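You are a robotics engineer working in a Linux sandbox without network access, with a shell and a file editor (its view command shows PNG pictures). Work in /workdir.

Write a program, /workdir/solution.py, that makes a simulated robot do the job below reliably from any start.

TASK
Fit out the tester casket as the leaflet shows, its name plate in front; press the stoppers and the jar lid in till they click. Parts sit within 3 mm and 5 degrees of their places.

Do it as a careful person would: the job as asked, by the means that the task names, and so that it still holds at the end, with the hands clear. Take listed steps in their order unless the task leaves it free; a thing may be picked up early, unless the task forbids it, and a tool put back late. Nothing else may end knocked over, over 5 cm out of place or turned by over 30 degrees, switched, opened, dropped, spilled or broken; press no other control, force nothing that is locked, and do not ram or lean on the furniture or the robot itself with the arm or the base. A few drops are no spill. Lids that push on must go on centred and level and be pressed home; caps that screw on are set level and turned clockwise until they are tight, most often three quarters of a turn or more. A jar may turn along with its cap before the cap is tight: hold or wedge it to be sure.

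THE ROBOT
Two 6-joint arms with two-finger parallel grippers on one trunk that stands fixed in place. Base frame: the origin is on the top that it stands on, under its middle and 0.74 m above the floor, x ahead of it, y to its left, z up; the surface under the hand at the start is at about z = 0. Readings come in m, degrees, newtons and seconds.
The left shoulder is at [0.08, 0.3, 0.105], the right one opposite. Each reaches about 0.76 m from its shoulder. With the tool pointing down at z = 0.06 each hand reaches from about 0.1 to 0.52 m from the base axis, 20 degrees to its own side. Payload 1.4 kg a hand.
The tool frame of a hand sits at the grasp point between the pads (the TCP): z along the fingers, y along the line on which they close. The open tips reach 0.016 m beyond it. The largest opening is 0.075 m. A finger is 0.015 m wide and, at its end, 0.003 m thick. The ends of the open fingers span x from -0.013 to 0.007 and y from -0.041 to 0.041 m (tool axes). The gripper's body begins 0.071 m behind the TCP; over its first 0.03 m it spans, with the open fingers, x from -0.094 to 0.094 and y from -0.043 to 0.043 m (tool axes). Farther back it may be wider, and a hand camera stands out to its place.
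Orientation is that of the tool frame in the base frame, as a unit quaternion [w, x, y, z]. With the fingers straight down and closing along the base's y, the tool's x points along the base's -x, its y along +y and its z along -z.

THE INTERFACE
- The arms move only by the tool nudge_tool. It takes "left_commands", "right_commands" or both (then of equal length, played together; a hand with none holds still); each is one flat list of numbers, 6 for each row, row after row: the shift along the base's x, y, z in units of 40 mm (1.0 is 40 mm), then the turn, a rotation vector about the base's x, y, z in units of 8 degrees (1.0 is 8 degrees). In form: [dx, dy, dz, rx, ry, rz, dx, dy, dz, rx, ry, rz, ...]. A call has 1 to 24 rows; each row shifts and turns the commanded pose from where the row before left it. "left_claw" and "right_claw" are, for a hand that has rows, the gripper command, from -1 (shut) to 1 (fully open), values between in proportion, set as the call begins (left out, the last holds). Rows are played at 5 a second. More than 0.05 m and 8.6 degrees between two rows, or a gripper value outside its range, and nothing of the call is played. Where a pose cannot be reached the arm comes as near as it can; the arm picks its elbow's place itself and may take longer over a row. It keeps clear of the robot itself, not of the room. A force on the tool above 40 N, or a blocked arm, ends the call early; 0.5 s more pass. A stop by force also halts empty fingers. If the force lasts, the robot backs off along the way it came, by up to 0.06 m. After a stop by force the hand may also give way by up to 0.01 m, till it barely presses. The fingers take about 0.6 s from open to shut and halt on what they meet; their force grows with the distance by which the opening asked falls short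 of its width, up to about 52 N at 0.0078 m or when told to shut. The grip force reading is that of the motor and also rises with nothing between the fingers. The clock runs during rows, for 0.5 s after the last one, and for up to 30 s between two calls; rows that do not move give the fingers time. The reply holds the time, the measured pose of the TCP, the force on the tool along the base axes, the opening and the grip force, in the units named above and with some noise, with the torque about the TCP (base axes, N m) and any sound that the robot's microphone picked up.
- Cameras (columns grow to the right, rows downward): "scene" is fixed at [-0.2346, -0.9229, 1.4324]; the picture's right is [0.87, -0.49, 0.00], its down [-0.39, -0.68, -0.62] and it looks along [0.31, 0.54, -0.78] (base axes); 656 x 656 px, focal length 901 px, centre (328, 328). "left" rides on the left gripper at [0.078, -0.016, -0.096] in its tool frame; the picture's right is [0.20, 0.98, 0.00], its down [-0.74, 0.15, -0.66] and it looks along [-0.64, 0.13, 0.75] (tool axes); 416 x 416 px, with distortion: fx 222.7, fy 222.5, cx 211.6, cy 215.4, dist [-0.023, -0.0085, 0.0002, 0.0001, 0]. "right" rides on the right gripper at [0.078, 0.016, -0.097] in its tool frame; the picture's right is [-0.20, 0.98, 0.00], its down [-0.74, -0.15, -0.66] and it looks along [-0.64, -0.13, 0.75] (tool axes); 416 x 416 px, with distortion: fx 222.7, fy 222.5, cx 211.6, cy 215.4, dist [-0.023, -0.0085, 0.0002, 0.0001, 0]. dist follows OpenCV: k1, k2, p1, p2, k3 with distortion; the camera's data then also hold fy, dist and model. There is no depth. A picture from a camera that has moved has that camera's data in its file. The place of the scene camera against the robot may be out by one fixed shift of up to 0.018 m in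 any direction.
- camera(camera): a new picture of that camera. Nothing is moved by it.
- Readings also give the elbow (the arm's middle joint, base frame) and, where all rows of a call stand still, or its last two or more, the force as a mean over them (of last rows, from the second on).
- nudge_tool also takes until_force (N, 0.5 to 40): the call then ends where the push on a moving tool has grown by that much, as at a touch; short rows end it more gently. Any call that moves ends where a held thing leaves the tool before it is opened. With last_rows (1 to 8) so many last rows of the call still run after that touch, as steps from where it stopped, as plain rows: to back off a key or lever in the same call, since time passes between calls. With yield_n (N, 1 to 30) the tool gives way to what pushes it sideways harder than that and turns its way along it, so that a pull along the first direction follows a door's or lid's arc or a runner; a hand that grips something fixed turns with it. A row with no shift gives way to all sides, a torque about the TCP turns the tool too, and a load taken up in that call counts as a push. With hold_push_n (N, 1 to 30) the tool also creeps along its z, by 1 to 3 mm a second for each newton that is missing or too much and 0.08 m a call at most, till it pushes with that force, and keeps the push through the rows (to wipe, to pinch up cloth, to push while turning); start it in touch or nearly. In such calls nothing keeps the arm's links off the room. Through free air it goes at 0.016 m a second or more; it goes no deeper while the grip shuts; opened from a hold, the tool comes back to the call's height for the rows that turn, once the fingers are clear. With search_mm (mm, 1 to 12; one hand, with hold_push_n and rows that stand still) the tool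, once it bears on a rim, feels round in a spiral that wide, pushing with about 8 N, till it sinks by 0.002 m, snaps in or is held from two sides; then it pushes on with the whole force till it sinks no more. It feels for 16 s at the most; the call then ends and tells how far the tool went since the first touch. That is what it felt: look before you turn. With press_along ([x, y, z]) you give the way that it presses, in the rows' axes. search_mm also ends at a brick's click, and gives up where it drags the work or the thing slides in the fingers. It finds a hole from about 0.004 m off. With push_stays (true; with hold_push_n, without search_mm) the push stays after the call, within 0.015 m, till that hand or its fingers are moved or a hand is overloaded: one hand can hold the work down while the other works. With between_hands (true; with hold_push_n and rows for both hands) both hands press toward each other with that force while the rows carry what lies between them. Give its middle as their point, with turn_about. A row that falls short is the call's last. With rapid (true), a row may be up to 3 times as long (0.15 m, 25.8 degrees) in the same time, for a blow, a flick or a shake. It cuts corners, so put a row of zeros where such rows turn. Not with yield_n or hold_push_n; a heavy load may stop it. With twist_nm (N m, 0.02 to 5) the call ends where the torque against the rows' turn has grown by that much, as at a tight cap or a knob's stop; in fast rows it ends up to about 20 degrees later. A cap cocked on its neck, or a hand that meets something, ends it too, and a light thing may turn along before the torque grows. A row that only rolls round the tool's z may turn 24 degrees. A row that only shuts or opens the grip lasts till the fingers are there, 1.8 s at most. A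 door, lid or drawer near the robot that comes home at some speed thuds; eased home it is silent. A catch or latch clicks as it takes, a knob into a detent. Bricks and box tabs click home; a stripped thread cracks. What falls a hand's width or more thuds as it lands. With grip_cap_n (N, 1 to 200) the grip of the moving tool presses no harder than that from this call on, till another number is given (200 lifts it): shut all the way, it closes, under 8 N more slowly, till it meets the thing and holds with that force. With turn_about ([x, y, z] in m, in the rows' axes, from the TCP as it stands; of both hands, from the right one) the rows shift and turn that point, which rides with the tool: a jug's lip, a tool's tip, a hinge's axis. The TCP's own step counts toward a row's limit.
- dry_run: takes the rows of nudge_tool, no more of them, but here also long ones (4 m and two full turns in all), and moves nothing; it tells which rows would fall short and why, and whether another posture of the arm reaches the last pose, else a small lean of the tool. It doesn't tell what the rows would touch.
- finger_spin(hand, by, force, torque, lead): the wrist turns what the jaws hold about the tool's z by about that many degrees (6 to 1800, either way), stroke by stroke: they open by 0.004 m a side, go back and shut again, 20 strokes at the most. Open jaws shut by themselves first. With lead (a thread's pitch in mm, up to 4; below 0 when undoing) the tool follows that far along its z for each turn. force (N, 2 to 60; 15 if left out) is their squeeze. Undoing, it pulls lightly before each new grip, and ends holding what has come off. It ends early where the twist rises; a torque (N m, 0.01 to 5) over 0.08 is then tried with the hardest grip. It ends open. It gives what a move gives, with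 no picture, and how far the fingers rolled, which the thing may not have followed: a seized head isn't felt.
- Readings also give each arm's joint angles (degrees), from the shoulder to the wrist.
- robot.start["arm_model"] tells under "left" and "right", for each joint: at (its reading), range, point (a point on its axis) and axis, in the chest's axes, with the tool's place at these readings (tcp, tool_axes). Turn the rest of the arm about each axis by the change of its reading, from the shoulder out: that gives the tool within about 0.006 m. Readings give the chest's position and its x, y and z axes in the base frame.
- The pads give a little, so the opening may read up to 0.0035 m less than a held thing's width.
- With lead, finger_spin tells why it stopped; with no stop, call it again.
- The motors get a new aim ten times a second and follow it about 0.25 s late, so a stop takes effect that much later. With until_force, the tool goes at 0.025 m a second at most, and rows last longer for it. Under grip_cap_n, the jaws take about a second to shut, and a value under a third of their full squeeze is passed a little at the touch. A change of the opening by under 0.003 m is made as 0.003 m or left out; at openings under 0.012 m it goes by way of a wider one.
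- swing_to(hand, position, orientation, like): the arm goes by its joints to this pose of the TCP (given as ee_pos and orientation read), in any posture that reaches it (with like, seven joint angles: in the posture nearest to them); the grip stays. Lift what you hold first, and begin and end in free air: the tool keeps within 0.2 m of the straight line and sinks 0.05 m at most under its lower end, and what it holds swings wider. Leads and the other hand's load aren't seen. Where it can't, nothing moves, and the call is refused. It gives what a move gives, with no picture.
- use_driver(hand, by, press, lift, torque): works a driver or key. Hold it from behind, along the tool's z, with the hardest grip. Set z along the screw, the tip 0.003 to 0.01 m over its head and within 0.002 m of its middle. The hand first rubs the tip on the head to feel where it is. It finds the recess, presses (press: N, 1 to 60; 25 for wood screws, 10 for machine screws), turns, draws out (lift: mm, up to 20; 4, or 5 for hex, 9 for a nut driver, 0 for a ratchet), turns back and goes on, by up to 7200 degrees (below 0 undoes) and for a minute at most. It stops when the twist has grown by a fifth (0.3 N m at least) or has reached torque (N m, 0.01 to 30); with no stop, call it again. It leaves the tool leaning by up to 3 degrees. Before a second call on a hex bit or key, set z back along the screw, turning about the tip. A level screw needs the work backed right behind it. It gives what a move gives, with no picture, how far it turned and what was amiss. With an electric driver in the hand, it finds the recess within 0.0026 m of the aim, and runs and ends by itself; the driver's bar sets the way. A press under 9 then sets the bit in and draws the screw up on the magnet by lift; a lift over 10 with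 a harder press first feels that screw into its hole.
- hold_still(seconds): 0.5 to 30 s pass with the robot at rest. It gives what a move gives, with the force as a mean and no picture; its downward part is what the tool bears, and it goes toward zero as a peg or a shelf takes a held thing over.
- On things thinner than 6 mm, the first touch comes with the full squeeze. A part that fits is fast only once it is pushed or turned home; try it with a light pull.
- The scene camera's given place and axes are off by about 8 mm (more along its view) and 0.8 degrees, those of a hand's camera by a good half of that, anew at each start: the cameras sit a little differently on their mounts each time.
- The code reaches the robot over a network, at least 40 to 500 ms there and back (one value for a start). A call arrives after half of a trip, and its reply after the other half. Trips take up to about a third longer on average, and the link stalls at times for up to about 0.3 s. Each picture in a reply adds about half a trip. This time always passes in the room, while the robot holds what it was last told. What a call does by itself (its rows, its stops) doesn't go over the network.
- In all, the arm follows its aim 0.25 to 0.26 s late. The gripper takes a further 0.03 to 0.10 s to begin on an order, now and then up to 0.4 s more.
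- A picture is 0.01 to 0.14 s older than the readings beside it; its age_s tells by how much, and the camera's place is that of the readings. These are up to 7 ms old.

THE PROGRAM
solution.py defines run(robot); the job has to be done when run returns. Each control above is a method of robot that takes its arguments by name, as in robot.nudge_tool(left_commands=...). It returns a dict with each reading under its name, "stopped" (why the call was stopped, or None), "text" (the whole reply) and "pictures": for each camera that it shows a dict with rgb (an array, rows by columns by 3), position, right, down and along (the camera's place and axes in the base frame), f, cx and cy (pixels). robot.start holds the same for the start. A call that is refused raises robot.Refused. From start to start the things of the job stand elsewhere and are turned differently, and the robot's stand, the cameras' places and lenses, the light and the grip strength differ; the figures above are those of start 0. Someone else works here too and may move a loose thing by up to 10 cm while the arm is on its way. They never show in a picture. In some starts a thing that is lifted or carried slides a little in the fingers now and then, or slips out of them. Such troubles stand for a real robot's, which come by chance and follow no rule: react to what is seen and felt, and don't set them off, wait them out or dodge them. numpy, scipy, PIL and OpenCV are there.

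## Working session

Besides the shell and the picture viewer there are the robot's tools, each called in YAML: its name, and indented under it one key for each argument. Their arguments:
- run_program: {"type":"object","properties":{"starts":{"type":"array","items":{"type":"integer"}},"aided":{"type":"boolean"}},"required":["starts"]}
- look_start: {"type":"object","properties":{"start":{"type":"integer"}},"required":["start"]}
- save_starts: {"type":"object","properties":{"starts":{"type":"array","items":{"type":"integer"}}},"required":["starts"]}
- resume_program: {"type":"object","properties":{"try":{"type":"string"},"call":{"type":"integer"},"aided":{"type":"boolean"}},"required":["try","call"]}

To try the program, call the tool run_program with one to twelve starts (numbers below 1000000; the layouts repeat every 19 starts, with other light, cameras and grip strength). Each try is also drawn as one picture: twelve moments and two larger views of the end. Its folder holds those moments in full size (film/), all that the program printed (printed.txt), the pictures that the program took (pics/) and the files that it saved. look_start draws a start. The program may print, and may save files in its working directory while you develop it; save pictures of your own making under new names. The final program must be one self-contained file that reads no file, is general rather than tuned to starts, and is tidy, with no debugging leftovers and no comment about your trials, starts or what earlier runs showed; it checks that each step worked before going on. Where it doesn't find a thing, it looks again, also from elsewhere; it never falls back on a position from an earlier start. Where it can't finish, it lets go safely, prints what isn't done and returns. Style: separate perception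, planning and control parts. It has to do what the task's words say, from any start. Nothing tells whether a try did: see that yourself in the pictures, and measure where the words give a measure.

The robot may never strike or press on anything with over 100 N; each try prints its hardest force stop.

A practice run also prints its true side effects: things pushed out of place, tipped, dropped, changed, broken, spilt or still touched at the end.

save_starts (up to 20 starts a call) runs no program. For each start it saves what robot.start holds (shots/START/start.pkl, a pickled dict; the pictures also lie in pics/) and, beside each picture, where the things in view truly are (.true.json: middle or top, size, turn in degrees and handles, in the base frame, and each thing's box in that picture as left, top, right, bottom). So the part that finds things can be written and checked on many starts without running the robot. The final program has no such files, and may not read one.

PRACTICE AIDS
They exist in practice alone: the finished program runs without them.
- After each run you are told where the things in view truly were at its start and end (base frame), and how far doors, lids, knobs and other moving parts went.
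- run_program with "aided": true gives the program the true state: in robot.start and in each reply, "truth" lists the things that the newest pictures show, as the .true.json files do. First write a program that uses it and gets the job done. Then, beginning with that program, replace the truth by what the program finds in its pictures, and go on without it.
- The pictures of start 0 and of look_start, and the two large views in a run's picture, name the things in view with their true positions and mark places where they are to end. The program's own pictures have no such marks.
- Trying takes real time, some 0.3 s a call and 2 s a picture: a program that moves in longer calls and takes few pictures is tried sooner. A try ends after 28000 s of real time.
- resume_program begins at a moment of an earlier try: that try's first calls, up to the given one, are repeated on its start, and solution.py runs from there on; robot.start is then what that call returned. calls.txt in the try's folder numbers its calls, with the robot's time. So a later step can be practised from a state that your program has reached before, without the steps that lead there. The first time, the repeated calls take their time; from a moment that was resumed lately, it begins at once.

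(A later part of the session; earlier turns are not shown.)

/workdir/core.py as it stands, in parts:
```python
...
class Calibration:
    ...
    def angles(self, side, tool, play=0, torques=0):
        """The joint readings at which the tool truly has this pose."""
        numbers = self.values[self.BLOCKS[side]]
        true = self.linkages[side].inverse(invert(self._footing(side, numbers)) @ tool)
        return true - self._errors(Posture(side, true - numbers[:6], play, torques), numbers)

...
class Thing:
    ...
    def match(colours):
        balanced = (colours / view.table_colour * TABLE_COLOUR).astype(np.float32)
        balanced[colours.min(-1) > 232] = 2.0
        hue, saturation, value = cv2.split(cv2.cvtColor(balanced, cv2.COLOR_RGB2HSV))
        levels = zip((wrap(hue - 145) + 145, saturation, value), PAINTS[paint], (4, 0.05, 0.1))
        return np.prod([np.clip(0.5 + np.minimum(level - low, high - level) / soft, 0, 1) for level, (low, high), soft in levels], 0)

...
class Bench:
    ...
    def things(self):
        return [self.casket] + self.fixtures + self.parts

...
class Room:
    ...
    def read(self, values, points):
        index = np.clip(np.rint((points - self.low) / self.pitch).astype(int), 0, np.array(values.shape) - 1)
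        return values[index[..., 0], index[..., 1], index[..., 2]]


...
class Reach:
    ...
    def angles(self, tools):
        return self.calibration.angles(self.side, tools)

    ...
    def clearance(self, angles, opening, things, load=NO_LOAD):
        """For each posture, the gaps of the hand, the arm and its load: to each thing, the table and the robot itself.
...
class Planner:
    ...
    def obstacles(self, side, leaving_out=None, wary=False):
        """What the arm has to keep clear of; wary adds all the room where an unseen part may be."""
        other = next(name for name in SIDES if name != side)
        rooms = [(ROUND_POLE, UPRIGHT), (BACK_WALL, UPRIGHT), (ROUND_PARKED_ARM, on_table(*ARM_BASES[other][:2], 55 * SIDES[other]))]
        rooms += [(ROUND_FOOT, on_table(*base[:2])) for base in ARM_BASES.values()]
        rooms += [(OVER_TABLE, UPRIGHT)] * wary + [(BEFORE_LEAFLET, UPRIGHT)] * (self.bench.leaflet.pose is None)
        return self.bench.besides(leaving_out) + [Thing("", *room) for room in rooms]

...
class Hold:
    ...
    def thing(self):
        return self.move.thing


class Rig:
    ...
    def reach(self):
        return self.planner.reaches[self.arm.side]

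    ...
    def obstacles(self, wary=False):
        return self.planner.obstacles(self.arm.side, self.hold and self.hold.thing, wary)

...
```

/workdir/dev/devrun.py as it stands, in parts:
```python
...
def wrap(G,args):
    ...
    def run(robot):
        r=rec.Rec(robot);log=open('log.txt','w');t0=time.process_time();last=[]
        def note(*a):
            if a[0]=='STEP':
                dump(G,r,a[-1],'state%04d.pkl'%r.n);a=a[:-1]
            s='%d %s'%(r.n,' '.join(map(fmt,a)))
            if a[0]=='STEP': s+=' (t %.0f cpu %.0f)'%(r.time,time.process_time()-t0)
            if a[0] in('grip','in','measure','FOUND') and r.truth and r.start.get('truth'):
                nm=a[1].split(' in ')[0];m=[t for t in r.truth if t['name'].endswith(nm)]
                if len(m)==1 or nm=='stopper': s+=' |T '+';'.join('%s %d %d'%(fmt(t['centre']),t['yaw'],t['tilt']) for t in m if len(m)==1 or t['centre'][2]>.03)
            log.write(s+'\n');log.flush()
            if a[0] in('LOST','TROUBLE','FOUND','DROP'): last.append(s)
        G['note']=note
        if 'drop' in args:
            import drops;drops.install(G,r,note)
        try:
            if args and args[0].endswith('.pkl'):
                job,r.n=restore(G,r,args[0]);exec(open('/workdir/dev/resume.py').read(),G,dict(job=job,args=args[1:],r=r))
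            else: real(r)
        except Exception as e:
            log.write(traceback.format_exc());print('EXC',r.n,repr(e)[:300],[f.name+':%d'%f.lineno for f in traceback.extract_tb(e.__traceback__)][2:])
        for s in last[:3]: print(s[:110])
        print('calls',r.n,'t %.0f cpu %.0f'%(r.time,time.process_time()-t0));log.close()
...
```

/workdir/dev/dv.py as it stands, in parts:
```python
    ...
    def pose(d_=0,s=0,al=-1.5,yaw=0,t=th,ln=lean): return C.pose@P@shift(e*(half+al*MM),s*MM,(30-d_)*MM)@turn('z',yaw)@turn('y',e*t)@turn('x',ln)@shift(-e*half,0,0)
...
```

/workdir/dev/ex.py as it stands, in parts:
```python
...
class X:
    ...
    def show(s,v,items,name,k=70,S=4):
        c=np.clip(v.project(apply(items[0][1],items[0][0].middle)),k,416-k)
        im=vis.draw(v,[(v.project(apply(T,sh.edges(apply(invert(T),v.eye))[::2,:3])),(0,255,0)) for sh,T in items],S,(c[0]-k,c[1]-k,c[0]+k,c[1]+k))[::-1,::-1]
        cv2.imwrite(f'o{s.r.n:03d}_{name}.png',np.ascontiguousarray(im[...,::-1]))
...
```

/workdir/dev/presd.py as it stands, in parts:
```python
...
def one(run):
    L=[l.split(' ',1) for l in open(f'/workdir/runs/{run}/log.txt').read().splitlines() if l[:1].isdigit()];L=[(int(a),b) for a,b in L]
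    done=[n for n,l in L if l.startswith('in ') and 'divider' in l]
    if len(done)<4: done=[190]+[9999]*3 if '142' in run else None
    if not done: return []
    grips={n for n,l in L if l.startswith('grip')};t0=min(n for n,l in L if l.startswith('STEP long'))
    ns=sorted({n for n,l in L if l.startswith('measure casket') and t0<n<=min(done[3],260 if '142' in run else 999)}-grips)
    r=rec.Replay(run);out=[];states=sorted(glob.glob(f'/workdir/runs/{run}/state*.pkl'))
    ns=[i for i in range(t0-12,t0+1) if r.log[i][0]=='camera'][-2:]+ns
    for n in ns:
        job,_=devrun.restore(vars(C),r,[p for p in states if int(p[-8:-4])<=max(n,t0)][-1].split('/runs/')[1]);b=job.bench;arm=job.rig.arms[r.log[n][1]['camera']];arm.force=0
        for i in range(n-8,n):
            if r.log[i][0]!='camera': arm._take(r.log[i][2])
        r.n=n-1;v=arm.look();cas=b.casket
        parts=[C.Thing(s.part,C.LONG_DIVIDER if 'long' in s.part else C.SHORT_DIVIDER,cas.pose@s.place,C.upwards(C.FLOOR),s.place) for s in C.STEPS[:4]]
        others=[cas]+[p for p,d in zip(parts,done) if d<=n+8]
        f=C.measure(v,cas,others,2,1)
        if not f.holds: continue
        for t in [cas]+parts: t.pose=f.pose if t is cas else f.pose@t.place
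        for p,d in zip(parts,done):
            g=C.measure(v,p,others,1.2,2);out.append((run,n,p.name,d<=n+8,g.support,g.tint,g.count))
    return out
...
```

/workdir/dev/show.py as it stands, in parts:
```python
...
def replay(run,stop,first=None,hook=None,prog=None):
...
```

```bash
cd /workdir; cat src/f_find.py src/f_lost.py
```

```text
# ======================================================================================
# Perception: finding the things
# ======================================================================================

GRID = 3 * MM
TABLE_GRID = np.stack(np.meshgrid(np.arange(-0.07, 0.72, GRID), np.arange(-0.63, 0.63, GRID), indexing="ij"), -1)


def over_table(points):
    """Whether things with these middles would be on the table, clear of its edges and of the wall."""
    return (np.abs(points[..., 0] - 0.32) < 0.375) & (np.abs(points[..., 1]) < 0.605)


@dataclass
class Sign:
    """How a thing shows from above: flat patches of paint (None is the colour in its name)."""

    stance: np.ndarray
    patches: list
    yaws: np.ndarray = (0,)  # the turns of the patches to try
    twist: float = 1.0  # how far its true turn may be from theirs


# The sign of each thing as it usually rests, and then as it lies if it has toppled.
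SIGNS = {
    CASKET: [Sign(UPRIGHT, [("rosewood", block(93, 51, 30, 30))], np.arange(0, 180, 5), 4)],
    LEAFLET: [Sign(UPRIGHT, [("white", block(25, 212, 5, 5, x=25))], np.arange(-20, 21, 2), 2)],
    DIVIDER_RACK: [Sign(UPRIGHT, [("wood", block(104, 60, 18, 18))], np.arange(0, 180, 4), 3)],
    STOPPER_RACK: [Sign(UPRIGHT, [("wood", block(126, 19, 18, 18))], np.arange(0, 180, 3), 2)],
    DECANTER: [Sign(UPRIGHT, [(None, drum(17, 30, 30))], twist=8),
               Sign(LYING_DECANTER, [(None, block(22, 17, 30, 30, x=2.5)), (None, block(8, 8, 24, 24, x=-30))],
                    np.arange(0, 360, 10), 8)],
    JAR: [Sign(UPRIGHT, [("dark", drum(14, 54, 54))])],
    FUNNEL: [Sign(UPRIGHT, [("copper", drum(15, 6, 6))])],
    LID: [Sign(UPRIGHT, [("white", drum(16, 10, 10))])],
    STOPPER: [Sign(LYING_STOPPER, [("gold", block(10, 7, 10, 10, x=-3, rounding=5)),
                                   ("white", block(4, 4, 10, 10, x=12))], np.arange(0, 360, 15), 10)],
}


def table_colour(views):
    points = np.c_[TABLE_GRID[40:190:3, 15:-15:3].reshape(-1, 2), np.zeros(50 * 130)]
    colours = np.vstack([view.lookup(view.smooth, view.project(points[unhidden(view, points, ())])) for view in views])
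    greys = colours.mean(1, keepdims=True) + 1
    return np.median(colours / greys, 0) * np.median(greys)


def paint_share(views, points, paint, others):
    """The share of the paint where the views show the points, and in how many views that is."""
    seen = [view.lookup(painted(view, paint), view.project(points[unhidden(view, points, others)])) for view in views]
    count = sum(map(len, seen))
    return sum(map(np.sum, seen)) / max(count, 1), count / len(points)


def paint_map(views, paint, level, others):
    """For each cell of the table's grid at a level, the share of the views in which it has the paint."""
    points = np.c_[TABLE_GRID.reshape(-1, 2), np.full(TABLE_GRID.size // 2, level)]
    total, weights = np.zeros(len(points)), np.full(len(points), 1e-3)
    for view in views:
        free = view.clear.copy()
        for other in others:
            free &= ~view.outline(apply(other.pose, other.shape.corners), 1)
        cells = np.flatnonzero(unit(points - view.eye) @ view.pose[:3, 2] > 0.6)
        pixels = view.project(points[cells])
        weight = view.lookup(free, pixels) * unit(view.eye - points[cells])[:, 2] ** 3
        total[cells] += weight * view.lookup(painted(view, paint), pixels)
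        weights[cells] += weight
    return (total / (weights + 0.03)).reshape(TABLE_GRID.shape[:2]).astype(np.float32)


def likely_spots(views, thing, sign, others, count):
    """The spots where the sign's patches fit best, with none of their paint round them."""
    scores = np.zeros((len(sign.yaws),) + TABLE_GRID.shape[:2], np.float32)
    for paint, patch in sign.patches:
        shares = paint_map(views, paint or thing.name.split()[0], patch[2], others)
        reach = int((np.linalg.norm(np.abs(patch[:2]) + patch[3:5]) + 0.016) / GRID)
        cells = np.stack(np.mgrid[-reach:reach + 1, -reach:reach + 1, :1], -1)[:, :, 0] * GRID + patch[2] * UP
        for score, yaw in zip(scores, sign.yaws):
            away = Shape([patch]).distance(apply(turn("z", -yaw), cells))
            inside, around = away < 1e-6, (away > 5 * MM) & (away < 14 * MM)
            score += cv2.filter2D(shares, -1, inside / inside.sum() - around / around.sum()) / len(sign.patches)
    best = scores.max(0) * over_table(TABLE_GRID)
    peaks = np.argwhere((best == ndimage.maximum_filter(best, 9)) & (best > 0.1))
    peaks = sorted(map(tuple, peaks), key=lambda peak: -best[peak])[:count]
    return [(best[peak], on_table(*TABLE_GRID[peak], sign.yaws[scores[:, peak[0], peak[1]].argmax()])) for peak in peaks]


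def best_views(views, thing, others, count):
    """The views that show most of the thing, from near and from above."""

    def worth(view):
        shown = unhidden(view, apply(thing.pose, thing.shape.skin), in_front(view, thing, others)).mean()
        return shown**2 * np.sqrt(abs(unit(view.eye - thing.middle)[2])) / np.linalg.norm(view.eye - thing.middle)

    ranked = sorted(((worth(view), index) for index, view in enumerate(views)), reverse=True)
    return [views[index] for value, index in ranked[:count] if value > max(0.3 * ranked[0][0], 0.1)]


def confirm(views, thing, others, twist):
    """Fit the thing in each of the views that show most of it, and keep the fit that they all bear out best; gives how well."""
    views, start, best = best_views(views, thing, others, 3), replace(thing), 0.0
    for view in views:
        fit = measure(view, start, others, 6, twist)
        if fit.merit > 0.45:
            guess = replace(thing, pose=flattened(fit.pose @ invert(thing.stance)) @ thing.stance)
            merits = [fit.merit] + [measure(other, guess, others, 2, min(twist, 4)).merit for other in views if other is not view]
            if (max(merits) + np.mean(merits)) / 2 > best:
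                thing.pose, best = guess.pose, (max(merits) + np.mean(merits)) / 2
        if best > 0.8:
            break
    return best


def overlaps(thing, others, fringe):
    """Whether more than that share of the thing lies inside the others."""
    points = apply(thing.pose, 0.8 * thing.shape.skin + 0.2 * thing.shape.middle)
    return np.any([other.shape.distance(apply(invert(other.pose), points)) < -0.5 * MM for other in others], 0).mean() > fringe


def guesses(views, thing, others, count, hints, toppled):
    """Poses worth a closer look: score by colour, pose, stance, doubt about the turn, and the share that may be sunk in others."""
    for sign in SIGNS.get(thing.shape, ())[:1 + toppled]:
        for score, spot in likely_spots(views, thing, sign, others, count):
            yield score, spot @ sign.stance, sign.stance, sign.twist, 0.1
    for spot, stance in hints:
        share, _ = paint_share(views, apply(spot @ stance, thing.shape.middle[None] + 7 * MM * UP), marks_of(thing)[0][0], others)
        yield max(share, 0.3), spot @ stance, stance, 2.0, 0.65


def find(views, missing, others, hints, toppled):
    """Look for things that are all alike, and give the best places found to as many of them as there are."""
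    found = []
    for score, pose, stance, twist, fringe in guesses(views, missing[0], others, 2 * len(missing) + 2, hints, toppled):
        guess = Thing(missing[0].name, missing[0].shape, pose, stance)
        support = confirm(views, guess, others, twist) if score > 0.25 else 0.0
        note("find", guess.name, guess.spot[:2, 3], heading(guess.spot[:3, 0]), score, support) if score > 0.29 else 0  # DEV
        if support > 0.55 and score + 1.5 * support > 1.42 and over_table(guess.middle):
            found.append((score + 1.5 * support, guess, fringe))
    missing, others = list(missing), list(others)
    for _, guess, fringe in sorted(found, key=lambda entry: -entry[0]):
        if missing and not overlaps(guess, others, fringe):
            thing = missing.pop(0)
            thing.pose, thing.stance, thing.fallen = guess.pose, guess.stance, False
        others.append(guess)


def free_fit(view, model, expected, covariance):
    """Search by the covariance, then let go of it, so that the fit says what the picture alone says."""
    start = locate(view, model, expected, covariance, samples=4800, keep=8).pose
    return refine(view, model, start, spread(8, 8, 8, 4, 4, 4))


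def facing_like(pose, other):
    """The casket's pose or its half turn, whichever is nearer to the other, if there is one."""
    return pose if other is None or pose[:3, 0] @ other[:3, 0] > 0 else pose @ turn("z", 180)


def casket_model(view, pose, contents, others):
    return model_of(view, Thing("", CASKET, pose), others + [replace(part, pose=pose @ part.place) for part in contents])


def spot_casket(view, before, contents, others):
    """The best fit of the casket anywhere in a view whose own pose may be some degrees and centimetres out."""
    best = NO_FIT
    for _, spot in likely_spots([view], Thing("", CASKET), SIGNS[CASKET][0], others, 3):
        spot, ray = facing_like(spot, before), unit(spot[:3, 3] - view.eye)
        model = casket_model(view, spot, contents, others)
        for beyond in (0, -15, 15, -30, 30):
            fit = free_fit(view, model, shift(beyond * MM * ray) @ spot, spread(8, 8, 6, 2.2, 2.2, 5))
            if fit.support > best.support and fit.count > 120 and abs(fit.pose[2, 3]) < 0.04:
                best = fit
        note("spot", spot[:2, 3], _, best.support, best.count)  # DEV
        if best.support > 0.8:
            break
    return best


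def plate_evidence(views, casket, others):
    """Above 0 if the name plate is on the casket's -y side, as its frame has it; below 0 if on the other."""
    evidence = 0.0
    for side in (1, -1):
        points = apply(casket.pose, [(x * MM, -side * 51.5 * MM, z * MM) for x in range(-36, 37, 4) for z in (12, 20, 28)])
        facing = [view for view in views if unit(view.eye - points.mean(0)) @ casket.pose[:3, 1] * side < -0.25]
        share, count = paint_share(facing, points, "gold", [other for other in others if other is not casket])
        note("plate", side, share, count)  # DEV
        evidence += side * (min(share, 0.4) - 0.2) / 0.2 * min(count, 1.0)
    return evidence


class Bench:
    """All that is known of the things on the table."""

    RACK_SLOTS = {LONG_DIVIDER: [at(0, 48, 0)], SHORT_DIVIDER: [at(-52, 0, 0), at(52, 0, 0), at(0, -48, 0)]}
    RACK_HOLES = [at(x, 0, 0) for x in range(-105, 106, 42)]

    def __init__(self):
        self.casket, self.leaflet = Thing("casket", CASKET), Thing("leaflet", LEAFLET)
        self.divider_rack, self.stopper_rack = Thing("divider rack", DIVIDER_RACK), Thing("stopper rack", STOPPER_RACK)
        self.fixtures = [self.leaflet, self.divider_rack, self.stopper_rack]
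        self.parts = ([Thing("long divider", LONG_DIVIDER)] + [Thing("short divider", SHORT_DIVIDER) for _ in range(3)]
                      + [Thing(f"{colour} decanter", DECANTER) for colour in COLOURS]
                      + [Thing("jar", JAR), Thing("funnel", FUNNEL), Thing("lid", LID)]
                      + [Thing("stopper", STOPPER) for _ in range(6)])
        self.stands = [Thing("pole", POLE, np.eye(4))] + [Thing("arm's foot", ARM_FOOT, on_table(*base[:2]))
                                                          for base in ARM_BASES.values()]

    @property
    def things(self):
        return [self.casket] + self.fixtures + self.parts

    @property
    def known(self):
        return [thing for thing in self.things if thing.pose is not None]

    def besides(self, thing):
        return [other for other in self.known if other is not thing]

    @property
    def missing(self):
        return [thing for thing in self.things if thing.pose is None]

    def loose(self, name=None):
        return [part for part in self.parts if part.place is None and name in (None, part.name)]

    def fitted(self, name):
        return next((part for part in self.parts if part.place is not None and part.name == name), None)

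    def goal(self, step):
        """The pose that the step's part is to have; None while what it goes into is not there."""
        host = self.fitted(step.host) if step.host else self.casket
        return None if host is None or host.pose is None else host.pose @ step.place

    def move_casket(self, pose):
        """Put the casket and all that is in it at the pose; None if it is lost."""
        self.casket.pose = pose
        for part in self.parts:
            if part.place is not None:
                part.pose = None if pose is None else pose @ part.place

    def find(self, views, toppled=False):
        """Look in the views for the things that are missing."""
        for _, alike in itertools.groupby(self.missing, lambda thing: thing.name):
            alike = list(alike)
            find(views, alike, self.known + self.stands, self._hints(alike[0]), toppled)
            if alike[0] is self.divider_rack and self.divider_rack.pose is not None:
                self._turn_rack(views)

    def _hints(self, thing):
        """Free places that are made for the thing: the spot and the stance there."""
        hints = []
        if thing.shape is STOPPER and self.stopper_rack.pose is not None:
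            hints += [(self.stopper_rack.pose @ hole, IN_STOPPER_RACK) for hole in self.RACK_HOLES]
        if thing.shape in self.RACK_SLOTS and self.divider_rack.pose is not None:
            hints += [(self.divider_rack.pose @ slot, IN_DIVIDER_RACK) for slot in self.RACK_SLOTS[thing.shape]]
        if thing.shape is LONG_DIVIDER or self.fitted("long divider"):
            goals = [self.goal(step) for step in STEPS if step.part == thing.name]
            hints += [(flattened(goal), upwards(goal[2, 3])) for goal in goals if goal is not None]
        taken = [other.pose[:3, 3] for other in self.known if other.shape is thing.shape]
        return [(spot, stance) for spot, stance in hints
                if all(np.linalg.norm((spot @ stance)[:3, 3] - point) > 0.015 for point in taken)]

    def _turn_rack(self, views):
        """The rack alone looks the same both ways round; the long divider tells which way it stands, and just where."""
        slot = self.RACK_SLOTS[LONG_DIVIDER][0] @ IN_DIVIDER_RACK
        dividers = [Thing("", LONG_DIVIDER, self.divider_rack.pose @ turn("z", yaw) @ slot, IN_DIVIDER_RACK) for yaw in (0, 180)]
        divider = max(dividers, key=lambda divider: confirm(views, divider, self.known, 1.5))
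        self.divider_rack.pose = divider.pose @ invert(slot)
# ======================================================================================
# Perception: finding a part that has fallen, and may lie anyhow on anything
# ======================================================================================


def depth_map(view, others):
    """For each pixel, how far its ray runs free of the table and the others; 0 where the picture is not clear."""
    rays = unit(view.rays(np.mgrid[1:416:3, 1:416:3].T.reshape(-1, 2)))
    depth = view.eye[2] / np.maximum(-rays[:, 2], 1e-3)
    for other in others:
        way, local = other.middle - view.eye, invert(other.pose)
        near = np.flatnonzero(np.linalg.norm(np.cross(rays, way), axis=1) < other.shape.radius)
        enter, leave = passages(other.shape.blocks, apply(local, view.eye), rays[near] @ local[:3, :3].T, -1.5 * MM)
        depth[near] = np.minimum(depth[near], np.where((enter < leave) & (enter > 0), enter, np.inf).min(1))
    return np.kron(depth.reshape(139, 139), np.ones((3, 3)))[:416, :416] * view.clear


class Room:
    """A box of cells: how much of each paint the views show there, and how far each is from all that is known."""

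    def __init__(self, views, depths, paints, middle, half, pitch):
        self.low, self.pitch = np.maximum(middle - half, [-1, -1, -2 * pitch]), pitch
        axes = [np.arange(low, high, pitch) for low, high in zip(self.low, middle + half)]
        self.cells = np.stack(np.meshgrid(*axes, indexing="ij"), -1)
        totals, count = dict.fromkeys(paints, 0.0), 0.7
        for view, depth in zip(views, depths):
            pixels = view.project(self.cells)
            seen = view.lookup(depth, pixels) > np.linalg.norm(self.cells - view.eye, axis=-1)
            totals = {paint: total + seen * view.lookup(painted(view, paint), pixels) for paint, total in totals.items()}
            count = count + seen
        self.shares = {paint: (total + 0.1) / count for paint, total in totals.items()}

    def gaps(self, others):
        cells = self.cells.reshape(-1, 3)
        gaps = cells[:, 2].copy()
        for other in others:
            near = np.flatnonzero(np.linalg.norm(cells - other.middle, axis=1) < other.shape.radius + 0.02)
            gaps[near] = np.minimum(gaps[near], other.shape.distance(apply(invert(other.pose), cells[near])))
        return gaps.reshape(self.cells.shape[:3])

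    def read(self, values, points):
        index = np.clip(np.rint((points - self.low) / self.pitch).astype(int), 0, np.array(values.shape) - 1)
        return values[index[..., 0], index[..., 1], index[..., 2]]


def hull_of(shape):
    """Points on which a shape may rest."""
    return np.vstack([rings(*shape.profile / MM), shape.lines[::12, :3]])


def attitudes(room, thing, others, middle, count):
    """Poses near the middle that put the thing's marks on their paint, with none round it, and let it rest on something."""
    shape, random, gaps = thing.shape, np.random.default_rng(0), room.gaps(others)
    marks, hull = marks_of(thing), hull_of(shape)
    halo = shape.middle + random.uniform(-1, 1, (3000, 3)) * (shape.radius + 6 * MM)
    halo = halo[np.abs(shape.distance(halo) - 5.5 * MM) < 1.5 * MM][:50]

    def scores(poses):
        inside = sum(room.read(room.shares[paint], apply(poses, points)).sum(-1) for paint, points in marks)
        around = room.read(room.shares[marks[0][0]], apply(poses, halo)).mean(-1)
        loose = np.maximum(np.abs(room.read(gaps, apply(poses, hull)).min(-1)) - 2 * MM, 0)
        return inside / sum(len(points) for _, points in marks) - 0.6 * around - 30 * loose

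    poses = from_twist(np.c_[random.normal(middle, 0.3 * shape.radius, (12000, 3)), Rotation.random(12000, random).as_rotvec()])
    poses = poses[np.argsort(-scores(poses @ shift(-shape.middle)))[:60]]
    for scatter in (1.0, 0.7, 0.5, 0.3, 0.2):
        steps = scatter * random.normal(size=(len(poses) * 60, 6)) * np.repeat([3 * MM, 12 * DEG], 3)
        steps[::60] = 0
        trials = poses[:, None] @ from_twist(steps).reshape(len(poses), 60, 4, 4)
        poses = trials[np.arange(len(poses)), scores(trials @ shift(-shape.middle)).argmax(1)]
    poses, chosen = poses @ shift(-shape.middle), []
    for pose in poses[np.argsort(-scores(poses))]:
        if len(chosen) < count and all(pose[:3, 2] @ other[:3, 2] < 0.95 for other in chosen):
            chosen.append(pose)
    return chosen


def fit_in_all(views, thing, others):
    """Lay the thing on the edges of several views at once, in any attitude; gives how well they bear it out."""
    views, centre = best_views(views, thing, others, 5), shift(thing.shape.middle)
    if len(views) < 2:
        return 0.0
    view_error = carried(spread(0.7, 0.7, 0.7, 1, 1, 1), centre)
    for size in (2.5, 1.5, 0.8):
        doubt = carried(spread(*[size] * 3, *[2.5 * size] * 3), centre)
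        fits = [locate(view, model_of(view, thing, others), thing.pose, doubt, tint_of(view, thing, others), 600, 2)
                for view in views]
        weights = [np.linalg.solve(np.eye(6) + fit.information @ view_error, fit.information) * fit.merit**4 for fit in fits]
        pulls = [weight @ to_twist(invert(thing.pose) @ fit.pose) for weight, fit in zip(weights, fits)]
        thing.pose = thing.pose @ from_twist(np.linalg.solve(sum(weights) + 0.1 * np.linalg.inv(doubt), sum(pulls)))
    lowest = apply(thing.pose, hull_of(thing.shape))[:, 2].min()
    level = next((level for level in (0, FLOOR, RIM) if abs(thing.pose[2, 3] - level) < 5 * MM), None)
    standing = level is not None and tilt_of(thing.pose) < 8
    if standing:
        thing.pose = upwards(level) @ flattened(thing.pose)
    elif lowest < 3 * MM:
        thing.pose = upwards(-lowest) @ thing.pose
    if overlaps(thing, others, 0.2):
        return 0.0
    merits = sorted(fit.merit * (0.5 + 0.5 * fit.tint) * np.exp(-fit.surprise**2 / 30) for fit in fits)
    return np.mean(merits[len(fits) // 3:]) + 0.05 * standing


def fallen_guesses(views, thing, others, middle, reach):
    """Where and how the thing may lie within reach of the middle, the likeliest first."""
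    depths, paints = [depth_map(view, others) for view in views], [paint for paint, _ in marks_of(thing)]
    room = Room(views, depths, paints[:1], np.r_[middle, 0.05], np.array([reach, reach, 0.05]), 5 * MM)
    density = ndimage.gaussian_filter(room.shares[paints[0]] ** 2 * (room.gaps(others) > 3 * MM) * over_table(room.cells), 1.3)
    peaks = np.argwhere((density == ndimage.maximum_filter(density, 7)) & (density > 0.05))
    found = []
    for peak in sorted(map(tuple, peaks), key=lambda peak: -density[peak])[:5]:
        near = Room(views, depths, paints, room.cells[peak], thing.shape.radius + 0.02, 2 * MM)
        tried = [Thing(thing.name, thing.shape, pose) for pose in attitudes(near, thing, others, room.cells[peak], 4)]
        found.append(max([(fit_in_all(views, guess, others), guess) for guess in tried], key=lambda entry: entry[0]))
        note("fallen", thing.name, density[peak], found[-1][1].middle, found[-1][1].pose[:3, 2], found[-1][0])  # DEV
    return sorted(found, key=lambda entry: -entry[0])
```

```bash
cd /workdir; cat src/g_plan.py; sed -n 95,206p src/b_shapes.py
```

```text
# ======================================================================================
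# Planning: clearances and paths
# ======================================================================================


class Trouble(Exception):
    """A step did not work out."""


class Stuck(Trouble):
    """There is no plan for a step as things stand."""


def gaps(points, radii, things):
    """For each set of balls (sets by balls by 3), its gap to each of the things and to the table."""
    flat, sizes = points.reshape(-1, 3), np.tile(radii, len(points))
    result = np.full((len(things), len(points)), 0.03)
    for row, thing in zip(result, things):
        middle, reach = thing.middle, thing.shape.radius + 0.03
        near = np.flatnonzero(np.abs(flat[:, 0] - middle[0]) < reach + sizes)
        near = near[np.linalg.norm(flat[near] - middle, axis=1) < reach + sizes[near]]
        np.minimum.at(row, near // len(radii), thing.shape.distance(apply(invert(thing.pose), flat[near])) - sizes[near])
    return np.c_[result.T, (points[..., 2] - np.where(radii > 0, radii, -6 * MM)).min(1)]


@dataclass
class Load:
    """A held thing in the tool's frame: points on its skin, and its axis that has to stay near upright."""

    points: np.ndarray = field(default_factory=lambda: np.zeros((0, 3)))
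    up: np.ndarray = None

    @classmethod
    def of(cls, thing, grip):
        """The load of a thing in whose frame the tool has the pose grip."""
        return cls(apply(invert(grip), thing.shape.skin), grip[2, :3] if thing.shape in (CASKET, JAR) and thing.stance is UPRIGHT else None)


NO_LOAD = Load()


class Reach:
    """What one arm can do among the things, without moving it."""

    def __init__(self, side, calibration):
        self.side, self.calibration, self.linkage = side, calibration, calibration.linkages[side]

    def angles(self, tools):
        return self.calibration.angles(self.side, tools)

    def tools(self, angles):
        return self.calibration.tool(Posture(self.side, angles))

    def clearance(self, angles, opening, things, load=NO_LOAD):
        """For each posture, the gaps of the hand, the arm and its load: to each thing, the table and the robot itself.

        The robot refuses a pose that meets its pole by the readings, whatever the true gap is.
        """
        tools, (upper, fore, wrist, root) = self.tools(angles), self.linkage.links(angles)
        lens = self.calibration.mount(self.side)[:3, 3] + [0.006, 0, -0.008]
        skin = np.vstack([both_fingers(FINGER_SKIN, opening), load.points])
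        balls = np.vstack([HAND_BALLS, np.r_[lens, 0.021]])
        hand = apply(tools, balls[:, :3])
        forearm = np.stack([wrist[:, :3, 3] + share * (fore - wrist)[:, :3, 3] for share in (0, 0.25, 0.5)], 1)
        gap = gaps(np.concatenate([apply(tools, skin), hand, forearm], 1),
                   np.r_[np.zeros(len(skin)), balls[:, 3], 0.045, 0.04, 0.04], things)
        own = apply(invert(upper), hand)
        own[..., 2] -= np.clip(own[..., 2], 0, self.linkage.UPPER)
        as_read = apply(root, balls[:, :3] + self.linkage.HAND)
        return np.c_[gap, (np.linalg.norm(own, axis=-1) - balls[:, 3] - 0.046).min(1),
                     (np.linalg.norm(as_read[..., :2], axis=-1) - balls[:, 3] - 0.052).min(1)]

    def risk(self, tools, opening, things, load=NO_LOAD, least=2 * MM):
        """A cost for each row of tool poses that the hand has to pass; infinite where it cannot."""
        angles = self.angles(tools)
        margin = self.linkage.margin(angles).min(1)
        good = np.flatnonzero(margin > 2.5)
        cost = np.full(len(tools), np.inf)
        if len(good):
            gap = self.clearance(angles[good].reshape(-1, 6), opening, things, load).reshape(len(good), -1).min(1)
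            cost[good] = np.where(gap > least, 2 * np.exp(-gap / 0.005), np.inf) + 1.5 * np.exp(-margin[good] / 5)
        return cost

    def vantages(self, target, distances, opening, things, load=NO_LOAD):
        """Postures that put the target in the clear part of the picture, and the camera's places in them."""
        pitch, side, roll = np.meshgrid((-55, -40, -25, -10, 5, 20), (-30, -15, 0, 15, 30), np.arange(-100, 101, 25))
        turns = turn("z", heading(target - self.linkage.base)) @ turn("y", pitch) @ turn("x", side) @ turn("z", roll)
        turns, mount = (turns @ FINGERS_DOWN).reshape(-1, 4, 4), self.calibration.mount(self.side)
        tools = np.vstack([shift(target) @ turns @ shift(-apply(mount, distance * unit(np.array([0, -0.38, 1]))))
                           for distance in distances])
        tools = tools[self.risk(tools[:, None], opening, things, load, least=0.016) < 0.7]
        return self.angles(tools), apply(tools, mount[:3, 3])

    def _vias(self, start, goal):
        """Postures over both ends and over the way between them, with the hand's pitch kept as far as may be."""
        random = np.random.default_rng(0)
        lifts = np.array([(6, 0), (12, 4), (20, 10), (30, 22), (18, -6), (35, 10), (45, 35)])
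        lifts = np.vstack([lifts, lifts, random.uniform((2, -10), (45, 35), (70, 2))])
        shares = np.r_[np.zeros(7), np.ones(7), random.choice([0, 0, 0.5, 1, 1], 70)]
        vias = start + shares[:, None] * (goal - start) + lifts @ [[0, -1, 0, 1, 0, 0], [0, 0, 1, -1, 0, 0]]
        vias[14:] += random.normal(size=(70, 6)) * [20, 0, 0, 4, 8, 20]
        hubs = [(swing, *bend, *wrist) for swing in np.linspace(start[0], goal[0], 3) for wrist in (start[4:], goal[4:])
                for bend in ((0, 100, 78), (-12, 105, 65), (15, 80, 75), (0, 90, 55))]
        return np.clip(np.vstack([vias, hubs]), self.linkage.LOW + 3, self.linkage.HIGH - 3)

    def route(self, start, goal, opening, things, load=NO_LOAD):
        """Corners in joint space of a way that keeps clear of the things."""
        ends = self.tools(np.array([start, goal]))[:, :3, 3]
        room = self.clearance(np.array([start, goal]), opening, things, load)

        def shortfall(path):
            tools = self.tools(path)
            away = np.linalg.norm(tools[:, None, :3, 3] - ends, axis=-1)
            wanted = np.minimum(0.016, (room - 0.3 * np.abs(room) - MM + 0.25 * away[..., None]).min(1))
            tipped = -1 if load.up is None else 0.1 * (np.cos(22 * DEG) - tools[:, 2, :3] @ load.up)
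            return np.maximum((wanted - self.clearance(path, opening, things, load)).max(1), tipped)

        vias = self._vias(start, goal)
        corners = np.vstack([start, goal, vias[shortfall(vias) <= 0]])
        costs = 10 + np.linalg.norm((corners[:, None] - corners) * [1, 1, 1, 0.6, 0.6, 0.4], axis=-1)
        checked = set()
        while len(checked) < 400:
            lengths, previous = dijkstra(costs, indices=1, return_predecessors=True)
            if np.isinf(lengths[0]):
                break
            way = [0]
            while way[-1] != 1:
                way.append(previous[way[-1]])
            leg = next((leg for leg in zip(way, way[1:]) if leg not in checked), None)
            if leg is None:
                return corners[way[1:]]
            first, last = corners[list(leg)]
            short = shortfall(np.linspace(first, last, int(np.abs(last - first).max() / 1.5) + 2)).max()
            if short > 0:
                costs[leg] = costs[leg[::-1]] = costs[leg] + (3e4 * short if short < 0.007 else np.inf)
            checked |= {leg, leg[::-1]}
        raise Stuck(f"no clear way for the {self.side} arm")
        away, towards = np.hypot(eye[0], eye[1]) + 1e-9, np.arctan2(eye[1], eye[0])

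        def facing(index, angles):
            (r0, z0), (r1, z1) = self.profile[index:index + 2]
            return (z1 - z0) * (away * np.cos(angles - towards) - r0) - (r1 - r0) * (eye[2] - z0) > 0

        for index, ((r0, z0), (r1, z1)) in enumerate(zip(self.profile[:-1], self.profile[1:])):
            cosine = (r0 + (r1 - r0) * (eye[2] - z0) / (z1 - z0)) / away if z1 > z0 else 2
            for angle in towards + np.arccos(cosine) * np.array([1, -1]) if abs(cosine) < 1 else ():
                outward = np.array([np.cos(angle), np.sin(angle), 0])
                yield stroke((r0 * outward + z0 * UP) / MM, (r1 * outward + z1 * UP) / MM, step=1.5)
            if index:
                angles = np.linspace(0, 2 * np.pi, int(r0 / (0.25 * MM)), endpoint=False)
                below, above = facing(index - 1, angles), facing(index, angles)
                angles = angles[below | above if index in self.creases else below != above]
                cos, sin = np.cos(angles), np.sin(angles)
                yield np.c_[r0 * cos, r0 * sin, z0 + 0 * cos, -sin, cos, 0 * cos]


def panel(half_length, slots=()):
    """A divider, with slots in its top edge."""
    stops = [-half_length] + [slot + side * 2.35 for slot in slots for side in (-1, 1)] + [half_length]
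    lines = [stroke((-half_length, y, 0), (half_length, y, 0), step=4) for y in (-2, 2)]
    lines += [stroke((x, y, 0), (x, y, 30), step=6) for x in (-half_length, half_length) for y in (-2, 2)]
    lines += [stroke((x0, y, 30), (x1, y, 30)) for x0, x1 in zip(stops[::2], stops[1::2]) for y in (-2, 2)]
    lines += [stroke((x, -2.6, 30), (x, 2.6, 30), step=1) for x in stops]
    return Shape([block(half_length, 2, 0, 30)], np.vstack(lines))


FLOOR, RIM = 10.5 * MM, 41 * MM
CASKET = Shape([block(93, 51, 0, 11)] + [block(93, 5.5, 0, 41, y=y) for y in (-45.5, 45.5)]
               + [block(5.5, 51, 0, 41, x=x) for x in (-87.5, 87.5)],
               np.vstack([box_edges(93, 51, 41, step=3.5), stroke(*rectangle(82, 40, 41), step=3.5)]))
LONG_DIVIDER, SHORT_DIVIDER = panel(85.5, (-42, 0, 42)), panel(43.5)
DECANTER = Shape([block(17.5, 17.5, 0, 45, rounding=2), drum(11.5, 45, 49), drum(9.5, 49, 63)],
                 box_edges(16.8, 16.8, 44.5, step=2),
                 [(11.7, 46), (9, 49), (9, 60), (9.6, 61), (9.6, 63), (5.8, 63), (5.5, 58)], creases=(5,), bevel=1.5)
JAR = Shape([drum(17.5, 0, 56)], profile=[(0, 0), (17.7, 0), (17.7, 55), (15.8, 55), (15.8, 45)], creases=(3,))
FUNNEL = Shape([drum(17.5, 0, 8), drum(14, 8, 16), drum(9, 16, 26), drum(4, 26, 56)],
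               profile=[(0, 0), (17.7, 0), (17.7, 3), (4, 27.5), (2.7, 55.7), (0, 55.7)], creases=(4,))
LID = Shape([drum(17.5, 0, 13), drum(6, 13, 27)],
            profile=[(0, 8), (17.6, 8), (17.6, 9), (6, 13), (6, 24.2), (4, 26.2), (0, 26.7)])
STOPPER = Shape([drum(5.5, 0, 11.5), drum(9, 11.5, 26), drum(7, 26, 32), drum(3, 32, 38.5)],
                profile=[(0, 0), (3.9, 0), (5.3, 2), (5.3, 11.4), (8.4, 11.4), (8.4, 25), (6.5, 29.5), (2.3, 34.5),
                         (0.5, 38.5)], creases=(3,))

DIVIDER_RACK = Shape([block(104, 60, 0, 18)], box_edges(104, 60, 18, step=5))
STOPPER_RACK = Shape([block(126, 19, 0, 20)], box_edges(126, 19, 20, step=5))
LEAFLET = Shape([block(80 - 0.29 * low, 215, low, high, x=80 + 0.29 * low)
                 for low, high in itertools.pairwise((0, 20, 50, 90, 140, 200, 270))],
                stroke((60, 212, 104), (0, 212, 0), (0, -212, 0), (60, -212, 104), step=5))
ARM_FOOT = Shape([block(38, 102, 0, 6), drum(42, 0, 130)])
POLE = Shape([drum(56, 0, 60), drum(30, 60, 200)])

# Room that a hand has to keep out of: round the robot's own parts, and where things may be that are not found yet.
ROUND_FOOT = Shape([block(52, 116, 0, 42, rounding=20), drum(50, 0, 150)])
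ROUND_POLE = Shape([drum(58, 0, 60), drum(52, 60, 400)])
ROUND_PARKED_ARM = Shape([drum(70, 0, 480), block(150, 90, 110, 480, x=130)])
OVER_TABLE = Shape([block(450, 700, 0, 66, x=300)])
BEFORE_LEAFLET = Shape([block(200, 420, 0, 400, x=650)])
BACK_WALL = Shape([block(50, 800, 0, 800, x=760)])

# Cuts through a finger: z, the x of its heel, and the y of its inner and outer face less half the opening.
FINGER_CUTS = np.array([(15.5, -3.5, -0.15, 2.4), (-14, -29.8, 0.6, 7.6), (-29, -46, 1.4, 13.9), (-42, -68, 2.2, 19.4),
                        (-51, -98, 2.8, 24.5), (-68, -98, 3.5, 25)])
FINGER_FRONT = 6.4
FINGER_CORNERS = np.array([[(x, y, z) for x in (heel, FINGER_FRONT) for y in (inner, outer)]
                           for z, heel, inner, outer in FINGER_CUTS])
FINGER_EDGES = np.vstack([stroke(*FINGER_CORNERS[:2, 0], step=2), stroke(*FINGER_CORNERS[:4, 3], step=2)])
FINGER_SKIN = np.vstack([FINGER_CORNERS[0] * MM] + [
    stroke(*(share * FINGER_CORNERS[:, face] + (1 - share) * FINGER_CORNERS[:, face + 2]), step=step)[:, :3]
    for face in (0, 1) for share, step in ((0, 7), (0.35, 12), (0.7, 12), (1, 7))])
HAND_BODY = Shape([block(54, 62, -100, -66, x=-44)])
HAND_BALLS = np.array([(x, y, -84, 19) for x in (-80, -44, -8) for y in (-40, 0, 40)]
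                      + [(-44, 0, -115, 32), (-44, 0, -145, 32), (-44, 0, -175, 40), (10, 0, -120, 12),
                         (35, 0, -116, 16), (60, 0, -112, 20)]) * MM


def both_fingers(points, opening):
    """Points (or edge points) of one finger, laid out for both in the tool's frame."""
    points = points + np.eye(points.shape[-1])[1] * opening / 2
    return np.concatenate([points, points * np.tile([1, -1, 1], points.shape[-1] // 3)])


# ======================================================================================
# Geometry: the leaflet's plan, for a casket whose name plate is on its -y side
# ======================================================================================


@dataclass(eq=False)
class Step:
    """One step of the leaflet: which part goes where, against the casket or against the part that it closes."""

    part: str
    place: np.ndarray
    host: str = None
    mouth: float = RIM - FLOOR  # how far above its place the part meets the opening
    beside: float = 0.0  # how far beside a host's opening the part bears on its rim

    def __str__(self):
        return self.part + (f" of the {self.host}" if self.host else "")


CELLS = {name: upwards(FLOOR) @ at(x, y, 0) for name, x, y in (
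    ("funnel", 63, -21), ("jar", 63, 21), ("blue decanter", 21, 21), ("green decanter", -21, 21), ("red decanter", -63, 21),
    ("white decanter", 21, -21), ("yellow decanter", -21, -21), ("purple decanter", -63, -21))}
STEPS = ([Step("long divider", upwards(FLOOR))]
         + [Step("short divider", upwards(FLOOR) @ at(x, 0, 0) @ turn("z", 90)) for x in (0, -42, 42)]
         + [Step(name, place) for name, place in CELLS.items()]
         + [Step("stopper", at(0, 0, 51.5), f"{colour} decanter", 11.5 * MM, 7.5 * MM)
            for colour in ("white", "yellow", "purple", "blue", "green", "red")]
         + [Step("lid", at(0, 0, 49), "jar", 6.5 * MM, 5 * MM)])
```

```bash
cd /workdir; export OMP_NUM_THREADS=1 OPENBLAS_NUM_THREADS=1; cat > dev/pl.py <<'E'
"""pl.py RUN : closed-finger clearance against plug misses, by replay"""
import sys,glob;sys.path[:0]=['/workdir','/workdir/dev']
import numpy as np,show,rec
run=sys.argv[1]
lines=open(f'/workdir/runs/{run}/log.txt').read().split('\n')
first=next(int(l.split()[0]) for l in lines if 'STEP stopper' in l);last=int([l for l in lines if l[:1].isdigit()][-1].split()[0])
def hook(G,r):
    pl=G['Hands'].plug;sd=G['Hands']._sound;D=[]
    def s(self,*a):
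        d=sd(self,*a);D.append(d*1000);return d
    def f(self,pose,mouth,beside):
        rig=self.rig;D.clear();things=rig.obstacles();out=[]
        for depth in (0,3,8):
            tool=G['upwards'](mouth-depth/1000)@pose@rig.hold.grip
            g=rig.reach.clearance(rig.reach.angles(tool[None]),rig.arm.opening,things)[0][:len(things)]
            out.append('%s %.1f'%(things[g.argmin()].name[:6],g.min()*1000))
        n=r.n
        try: return pl(self,pose,mouth,beside)
        finally: print(run[4:],n,rig.hold.thing.name[:3],rig.arm.side[0],'tilt %.0f %s'%(180-G['tilt_of'](tool),'cam up' if tool[2,0]>0 else 'cam dn'),out,np.round(D,1))
    G['Hands'].plug=f;G['Hands']._sound=s
show.replay(run,last,first+1,hook)
E
ls -d runs/030* runs/029* | xargs -n1 basename | xargs -P2 -n1 python3 dev/pl.py > /tmp/pl.txt 2>&1; wc -l /tmp/pl.txt; sort /tmp/pl.txt | cut -c1-170 | awk 'NF>14 || /diver/' | head -60
```

```text
140 /tmp/pl.txt
    first=next(int(l.split()[0]) for l in lines if 'STEP stopper' in l);last=int([l for l in lines if l[:1].isdigit()][-1].split()[0])
start138 1006 sto l tilt 45 cam up ['red de 11.8', 'red de 8.8', 'red de 3.8'] [1.1 4. ]
start138 1066 lid l tilt 0 cam dn ['jar 14.6', 'jar 11.6', 'jar 6.6'] [0.  0.6 0.6 0.6 4.2]
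start138 581 sto r tilt 45 cam up ['white  12.1', 'white  9.1', 'white  4.1'] [0.7 4.8]
start138 666 sto l tilt 45 cam up ['yellow 12.5', 'yellow 9.5', 'yellow 4.5'] [1.  4.3]
start138 758 sto l tilt 45 cam up ['purple 12.5', 'purple 9.5', 'purple 4.5'] [0.8 0.1 4.2]
start138 832 sto r tilt 45 cam up ['blue d 11.9', 'blue d 8.9', 'blue d 3.9'] [1.6 5.9]
start138 922 sto l tilt 45 cam up ['green  12.3', 'green  9.3', 'green  4.3'] [0.6 5. ]
start140 1011 sto l tilt 45 cam up ['red de 12.1', 'red de 9.1', 'red de 4.1'] [0.7 4.9]
start140 1074 lid r tilt 0 cam up ['jar 13.6', 'jar 10.6', 'jar 5.6'] [1.5 4.2]
start140 565 sto r tilt 45 cam up ['white  12.5', 'white  9.5', 'white  4.5'] [1.2 5.1]
start140 658 sto l tilt 45 cam up ['yellow 13.0', 'yellow 10.0', 'yellow 5.0'] [0.2 4.5]
start140 748 sto l tilt 45 cam up ['purple 13.2', 'purple 10.2', 'purple 5.2'] [0.3 4.8]
start140 833 sto r tilt 45 cam up ['blue d 12.3', 'blue d 9.3', 'blue d 4.3'] [2.3 3.7]
start140 921 sto l tilt 45 cam up ['green  12.2', 'green  9.2', 'green  4.2'] [-0.3  5.8]
start141 1019 lid l tilt 0 cam up ['jar 13.6', 'jar 10.6', 'jar 5.6'] [-0.3  4.4]
start141 548 sto r tilt 45 cam up ['white  13.0', 'white  10.0', 'white  5.0'] [-0.3  4.6]
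start141 669 sto l tilt 45 cam up ['red de 11.6', 'yellow 8.6', 'yellow 3.6'] [-0.4  0.4  4.9]
start141 766 sto l tilt 45 cam up ['purple 12.0', 'purple 9.0', 'purple 4.0'] [-0.7  4.2]
start141 829 sto r tilt 45 cam up ['blue d 11.8', 'blue d 8.8', 'blue d 3.8'] [1.5 4.6]
start141 887 sto r tilt 45 cam up ['green  11.9', 'green  8.9', 'green  3.9'] [-0.4  4. ]
start141 950 sto l tilt 45 cam up ['red de 11.6', 'red de 8.6', 'red de 3.6'] [0.1 4.2]
start142 1017 lid l tilt 0 cam dn ['jar 14.9', 'jar 11.9', 'jar 6.9'] [-0.2  0.8  0.6  0.8  0.6  0.8  0.8  5.1]
start142 574 sto r tilt 45 cam up ['white  11.8', 'white  8.8', 'white  3.8'] [1. 5.]
start142 643 sto l tilt 45 cam up ['red de 11.9', 'yellow 9.2', 'yellow 4.2'] [0.5 4.7]
start142 722 sto l tilt 45 cam up ['purple 12.5', 'purple 9.5', 'purple 4.5'] [1.5 4.1]
start142 782 sto r tilt 45 cam up ['blue d 11.1', 'blue d 8.1', 'blue d 3.1'] [0.2 4.5]
start142 869 sto r tilt 45 cam up ['green  13.1', 'green  10.1', 'green  5.1'] [1.9 5.1]
start142 956 sto l tilt 45 cam up ['red de 12.7', 'red de 9.7', 'red de 4.7'] [0.6 4.5]
start143 1033 lid l tilt 0 cam up ['jar 14.3', 'jar 11.3', 'jar 6.3'] [0.4 4.3]
start143 558 sto r tilt 45 cam up ['white  12.3', 'white  9.3', 'white  4.3'] [0.6 5.1]
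start143 646 sto l tilt 45 cam up ['yellow 12.1', 'yellow 9.1', 'yellow 4.1'] [0.2 3.8]
start143 740 sto l tilt 45 cam up ['purple 11.8', 'purple 8.8', 'purple 3.8'] [1.6 4.5]
start143 824 sto r tilt 45 cam up ['blue d 12.5', 'blue d 9.5', 'blue d 4.5'] [1.5 5.4]
start143 885 sto l tilt 45 cam up ['green  11.9', 'green  8.9', 'green  3.9'] [-0.5  5. ]
start143 973 sto l tilt 45 cam up ['red de 11.2', 'red de 8.2', 'red de 3.2'] [1.5 4.3]
start144 1071 sto l tilt 45 cam up ['red de 11.9', 'red de 8.9', 'red de 3.9'] [-0.8  4.2]
start144 1131 lid l tilt 0 cam dn ['jar 15.0', 'jar 12.0', 'jar 7.0'] [-0.   4.6]
start144 646 sto r tilt 45 cam up ['white  12.5', 'white  9.5', 'white  4.5'] [1.9 3.5]
start144 708 sto r tilt 45 cam up ['yellow 13.6', 'yellow 10.6', 'yellow 5.6'] [1.2 4.5]
start144 801 sto l tilt 45 cam up ['purple 11.7', 'purple 8.7', 'purple 3.7'] [0.2 5. ]
start144 883 sto r tilt 45 cam up ['blue d 11.8', 'blue d 8.8', 'blue d 3.8'] [-0.9  4.3]
start144 972 sto l tilt 45 cam up ['green  11.4', 'green  8.4', 'green  3.4'] [-0.4  3.3]
start145 1014 sto l tilt 45 cam up ['stoppe 0.2', 'stoppe -0.6', 'stoppe -0.6'] [1.7 3.8]
start145 1080 lid r tilt 0 cam dn ['jar 14.8', 'jar 11.8', 'jar 6.8'] [0.8 3.9]
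start145 592 sto r tilt 45 cam up ['white  11.8', 'white  8.8', 'white  3.8'] [-0.3  4. ]
start145 678 sto l tilt 45 cam up ['yellow 11.8', 'yellow 8.8', 'yellow 3.8'] [1.3 5.4]
start145 769 sto l tilt 45 cam up ['purple 12.7', 'purple 9.7', 'purple 4.7'] [1.6 5.1]
start145 833 sto r tilt 45 cam up ['blue d 10.3', 'blue d 7.3', 'blue d 2.3'] [-2.5  4.2]
start145 921 sto l tilt 45 cam up ['green  12.7', 'green  9.7', 'green  4.7'] [1.  4.7]
start146 1041 lid l tilt 15 cam up ['jar 13.9', 'jar 10.9', 'jar 5.9'] [0.5 4.1]
start146 546 sto r tilt 45 cam up ['white  12.1', 'white  9.1', 'white  4.1'] [1.2 4.3]
start146 634 sto l tilt 45 cam up ['yellow 12.4', 'yellow 9.4', 'yellow 4.4'] [1.  4.8]
start146 722 sto l tilt 45 cam up ['purple 12.8', 'purple 9.8', 'purple 4.8'] [1.1 4.2]
start146 807 sto r tilt 45 cam up ['blue d 12.4', 'blue d 9.4', 'blue d 4.4'] [1.4 6.2]
start146 893 sto l tilt 45 cam up ['green  12.5', 'green  9.5', 'green  4.5'] [-0.3  5.1]
start146 985 sto l tilt 45 cam up ['red de 13.0', 'red de 10.0', 'red de 5.0'] [0.3 4.7]
start147 1047 lid l tilt 0 cam up ['jar 14.4', 'jar 11.4', 'jar 6.4'] [0.6 4.4]
start147 551 sto r tilt 45 cam up ['white  12.2', 'white  9.2', 'white  4.2'] [1. 4.]
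start147 639 sto l tilt 45 cam up ['yellow 10.9', 'yellow 7.9', 'yellow 2.9'] [0.8 4.2]
```

```bash
cd /workdir; python3 - <<'E'
import re,numpy as np
rows=[l for l in open('/tmp/pl.txt') if l.startswith('start')]
n=0
for l in sorted(rows):
    m=re.match(r"(\S+) (\d+) (\w+) (\w) tilt (\d+) cam (\w+) \[(.*)\] \[(.*)\]",l)
    if not m: print(l);continue
    gaps=[float(x.split()[-1].strip("'")) for x in m[7].split(',')];D=m[8].split()
    if len(D)>3 or gaps[2]<2: print(l.strip()[:170])
    n+=1
print(n)
E
```

```text
start138 1066 lid l tilt 0 cam dn ['jar 14.6', 'jar 11.6', 'jar 6.6'] [0.  0.6 0.6 0.6 4.2]
start142 1017 lid l tilt 0 cam dn ['jar 14.9', 'jar 11.9', 'jar 6.9'] [-0.2  0.8  0.6  0.8  0.6  0.8  0.8  5.1]
start145 1014 sto l tilt 45 cam up ['stoppe 0.2', 'stoppe -0.6', 'stoppe -0.6'] [1.7 3.8]
start147 901 sto l tilt 45 cam up ['stoppe -1.1', 'stoppe -2.6', 'stoppe -2.6'] [-0.   4.5]
start150 1086 lid l tilt 0 cam up ['jar 14.2', 'jar 11.2', 'jar 6.2'] [0.2 1.7 1.5 1.3 1.3 1.2 1.2 1.8]
start150 1170 lid l tilt 0 cam up ['jar 14.6', 'jar 11.6', 'jar 6.6'] [0.7 1.  1.  1.1 1.7 0.8 1.  0.8]
start150 1253 lid l tilt 0 cam up ['jar 13.5', 'jar 10.5', 'jar 5.5'] [-0.2  0.8  1.2  0.9  3.6]
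start150 989 sto r tilt 45 cam up ['red de 11.8', 'red de 8.8', 'red de 3.8'] [0.9 0.9 0.9 1.  5.6]
start153 659 sto l tilt 60 cam up ['red de -2.3', 'red de -3.8', 'red de -3.8'] [ 0.1 -0.3  0.4  0.7 -1.3 -1.4 -0.  -1.2]
start153 749 sto l tilt 60 cam up ['red de -2.9', 'red de -4.3', 'red de -4.7'] [-0.7  0.9 -0.3 -0.   0.6 -0.3  0.3  3.2]
start155 1075 lid l tilt 0 cam dn ['jar 16.0', 'jar 13.0', 'jar 8.0'] [0.7 0.4 0.5 3.7]
131
```

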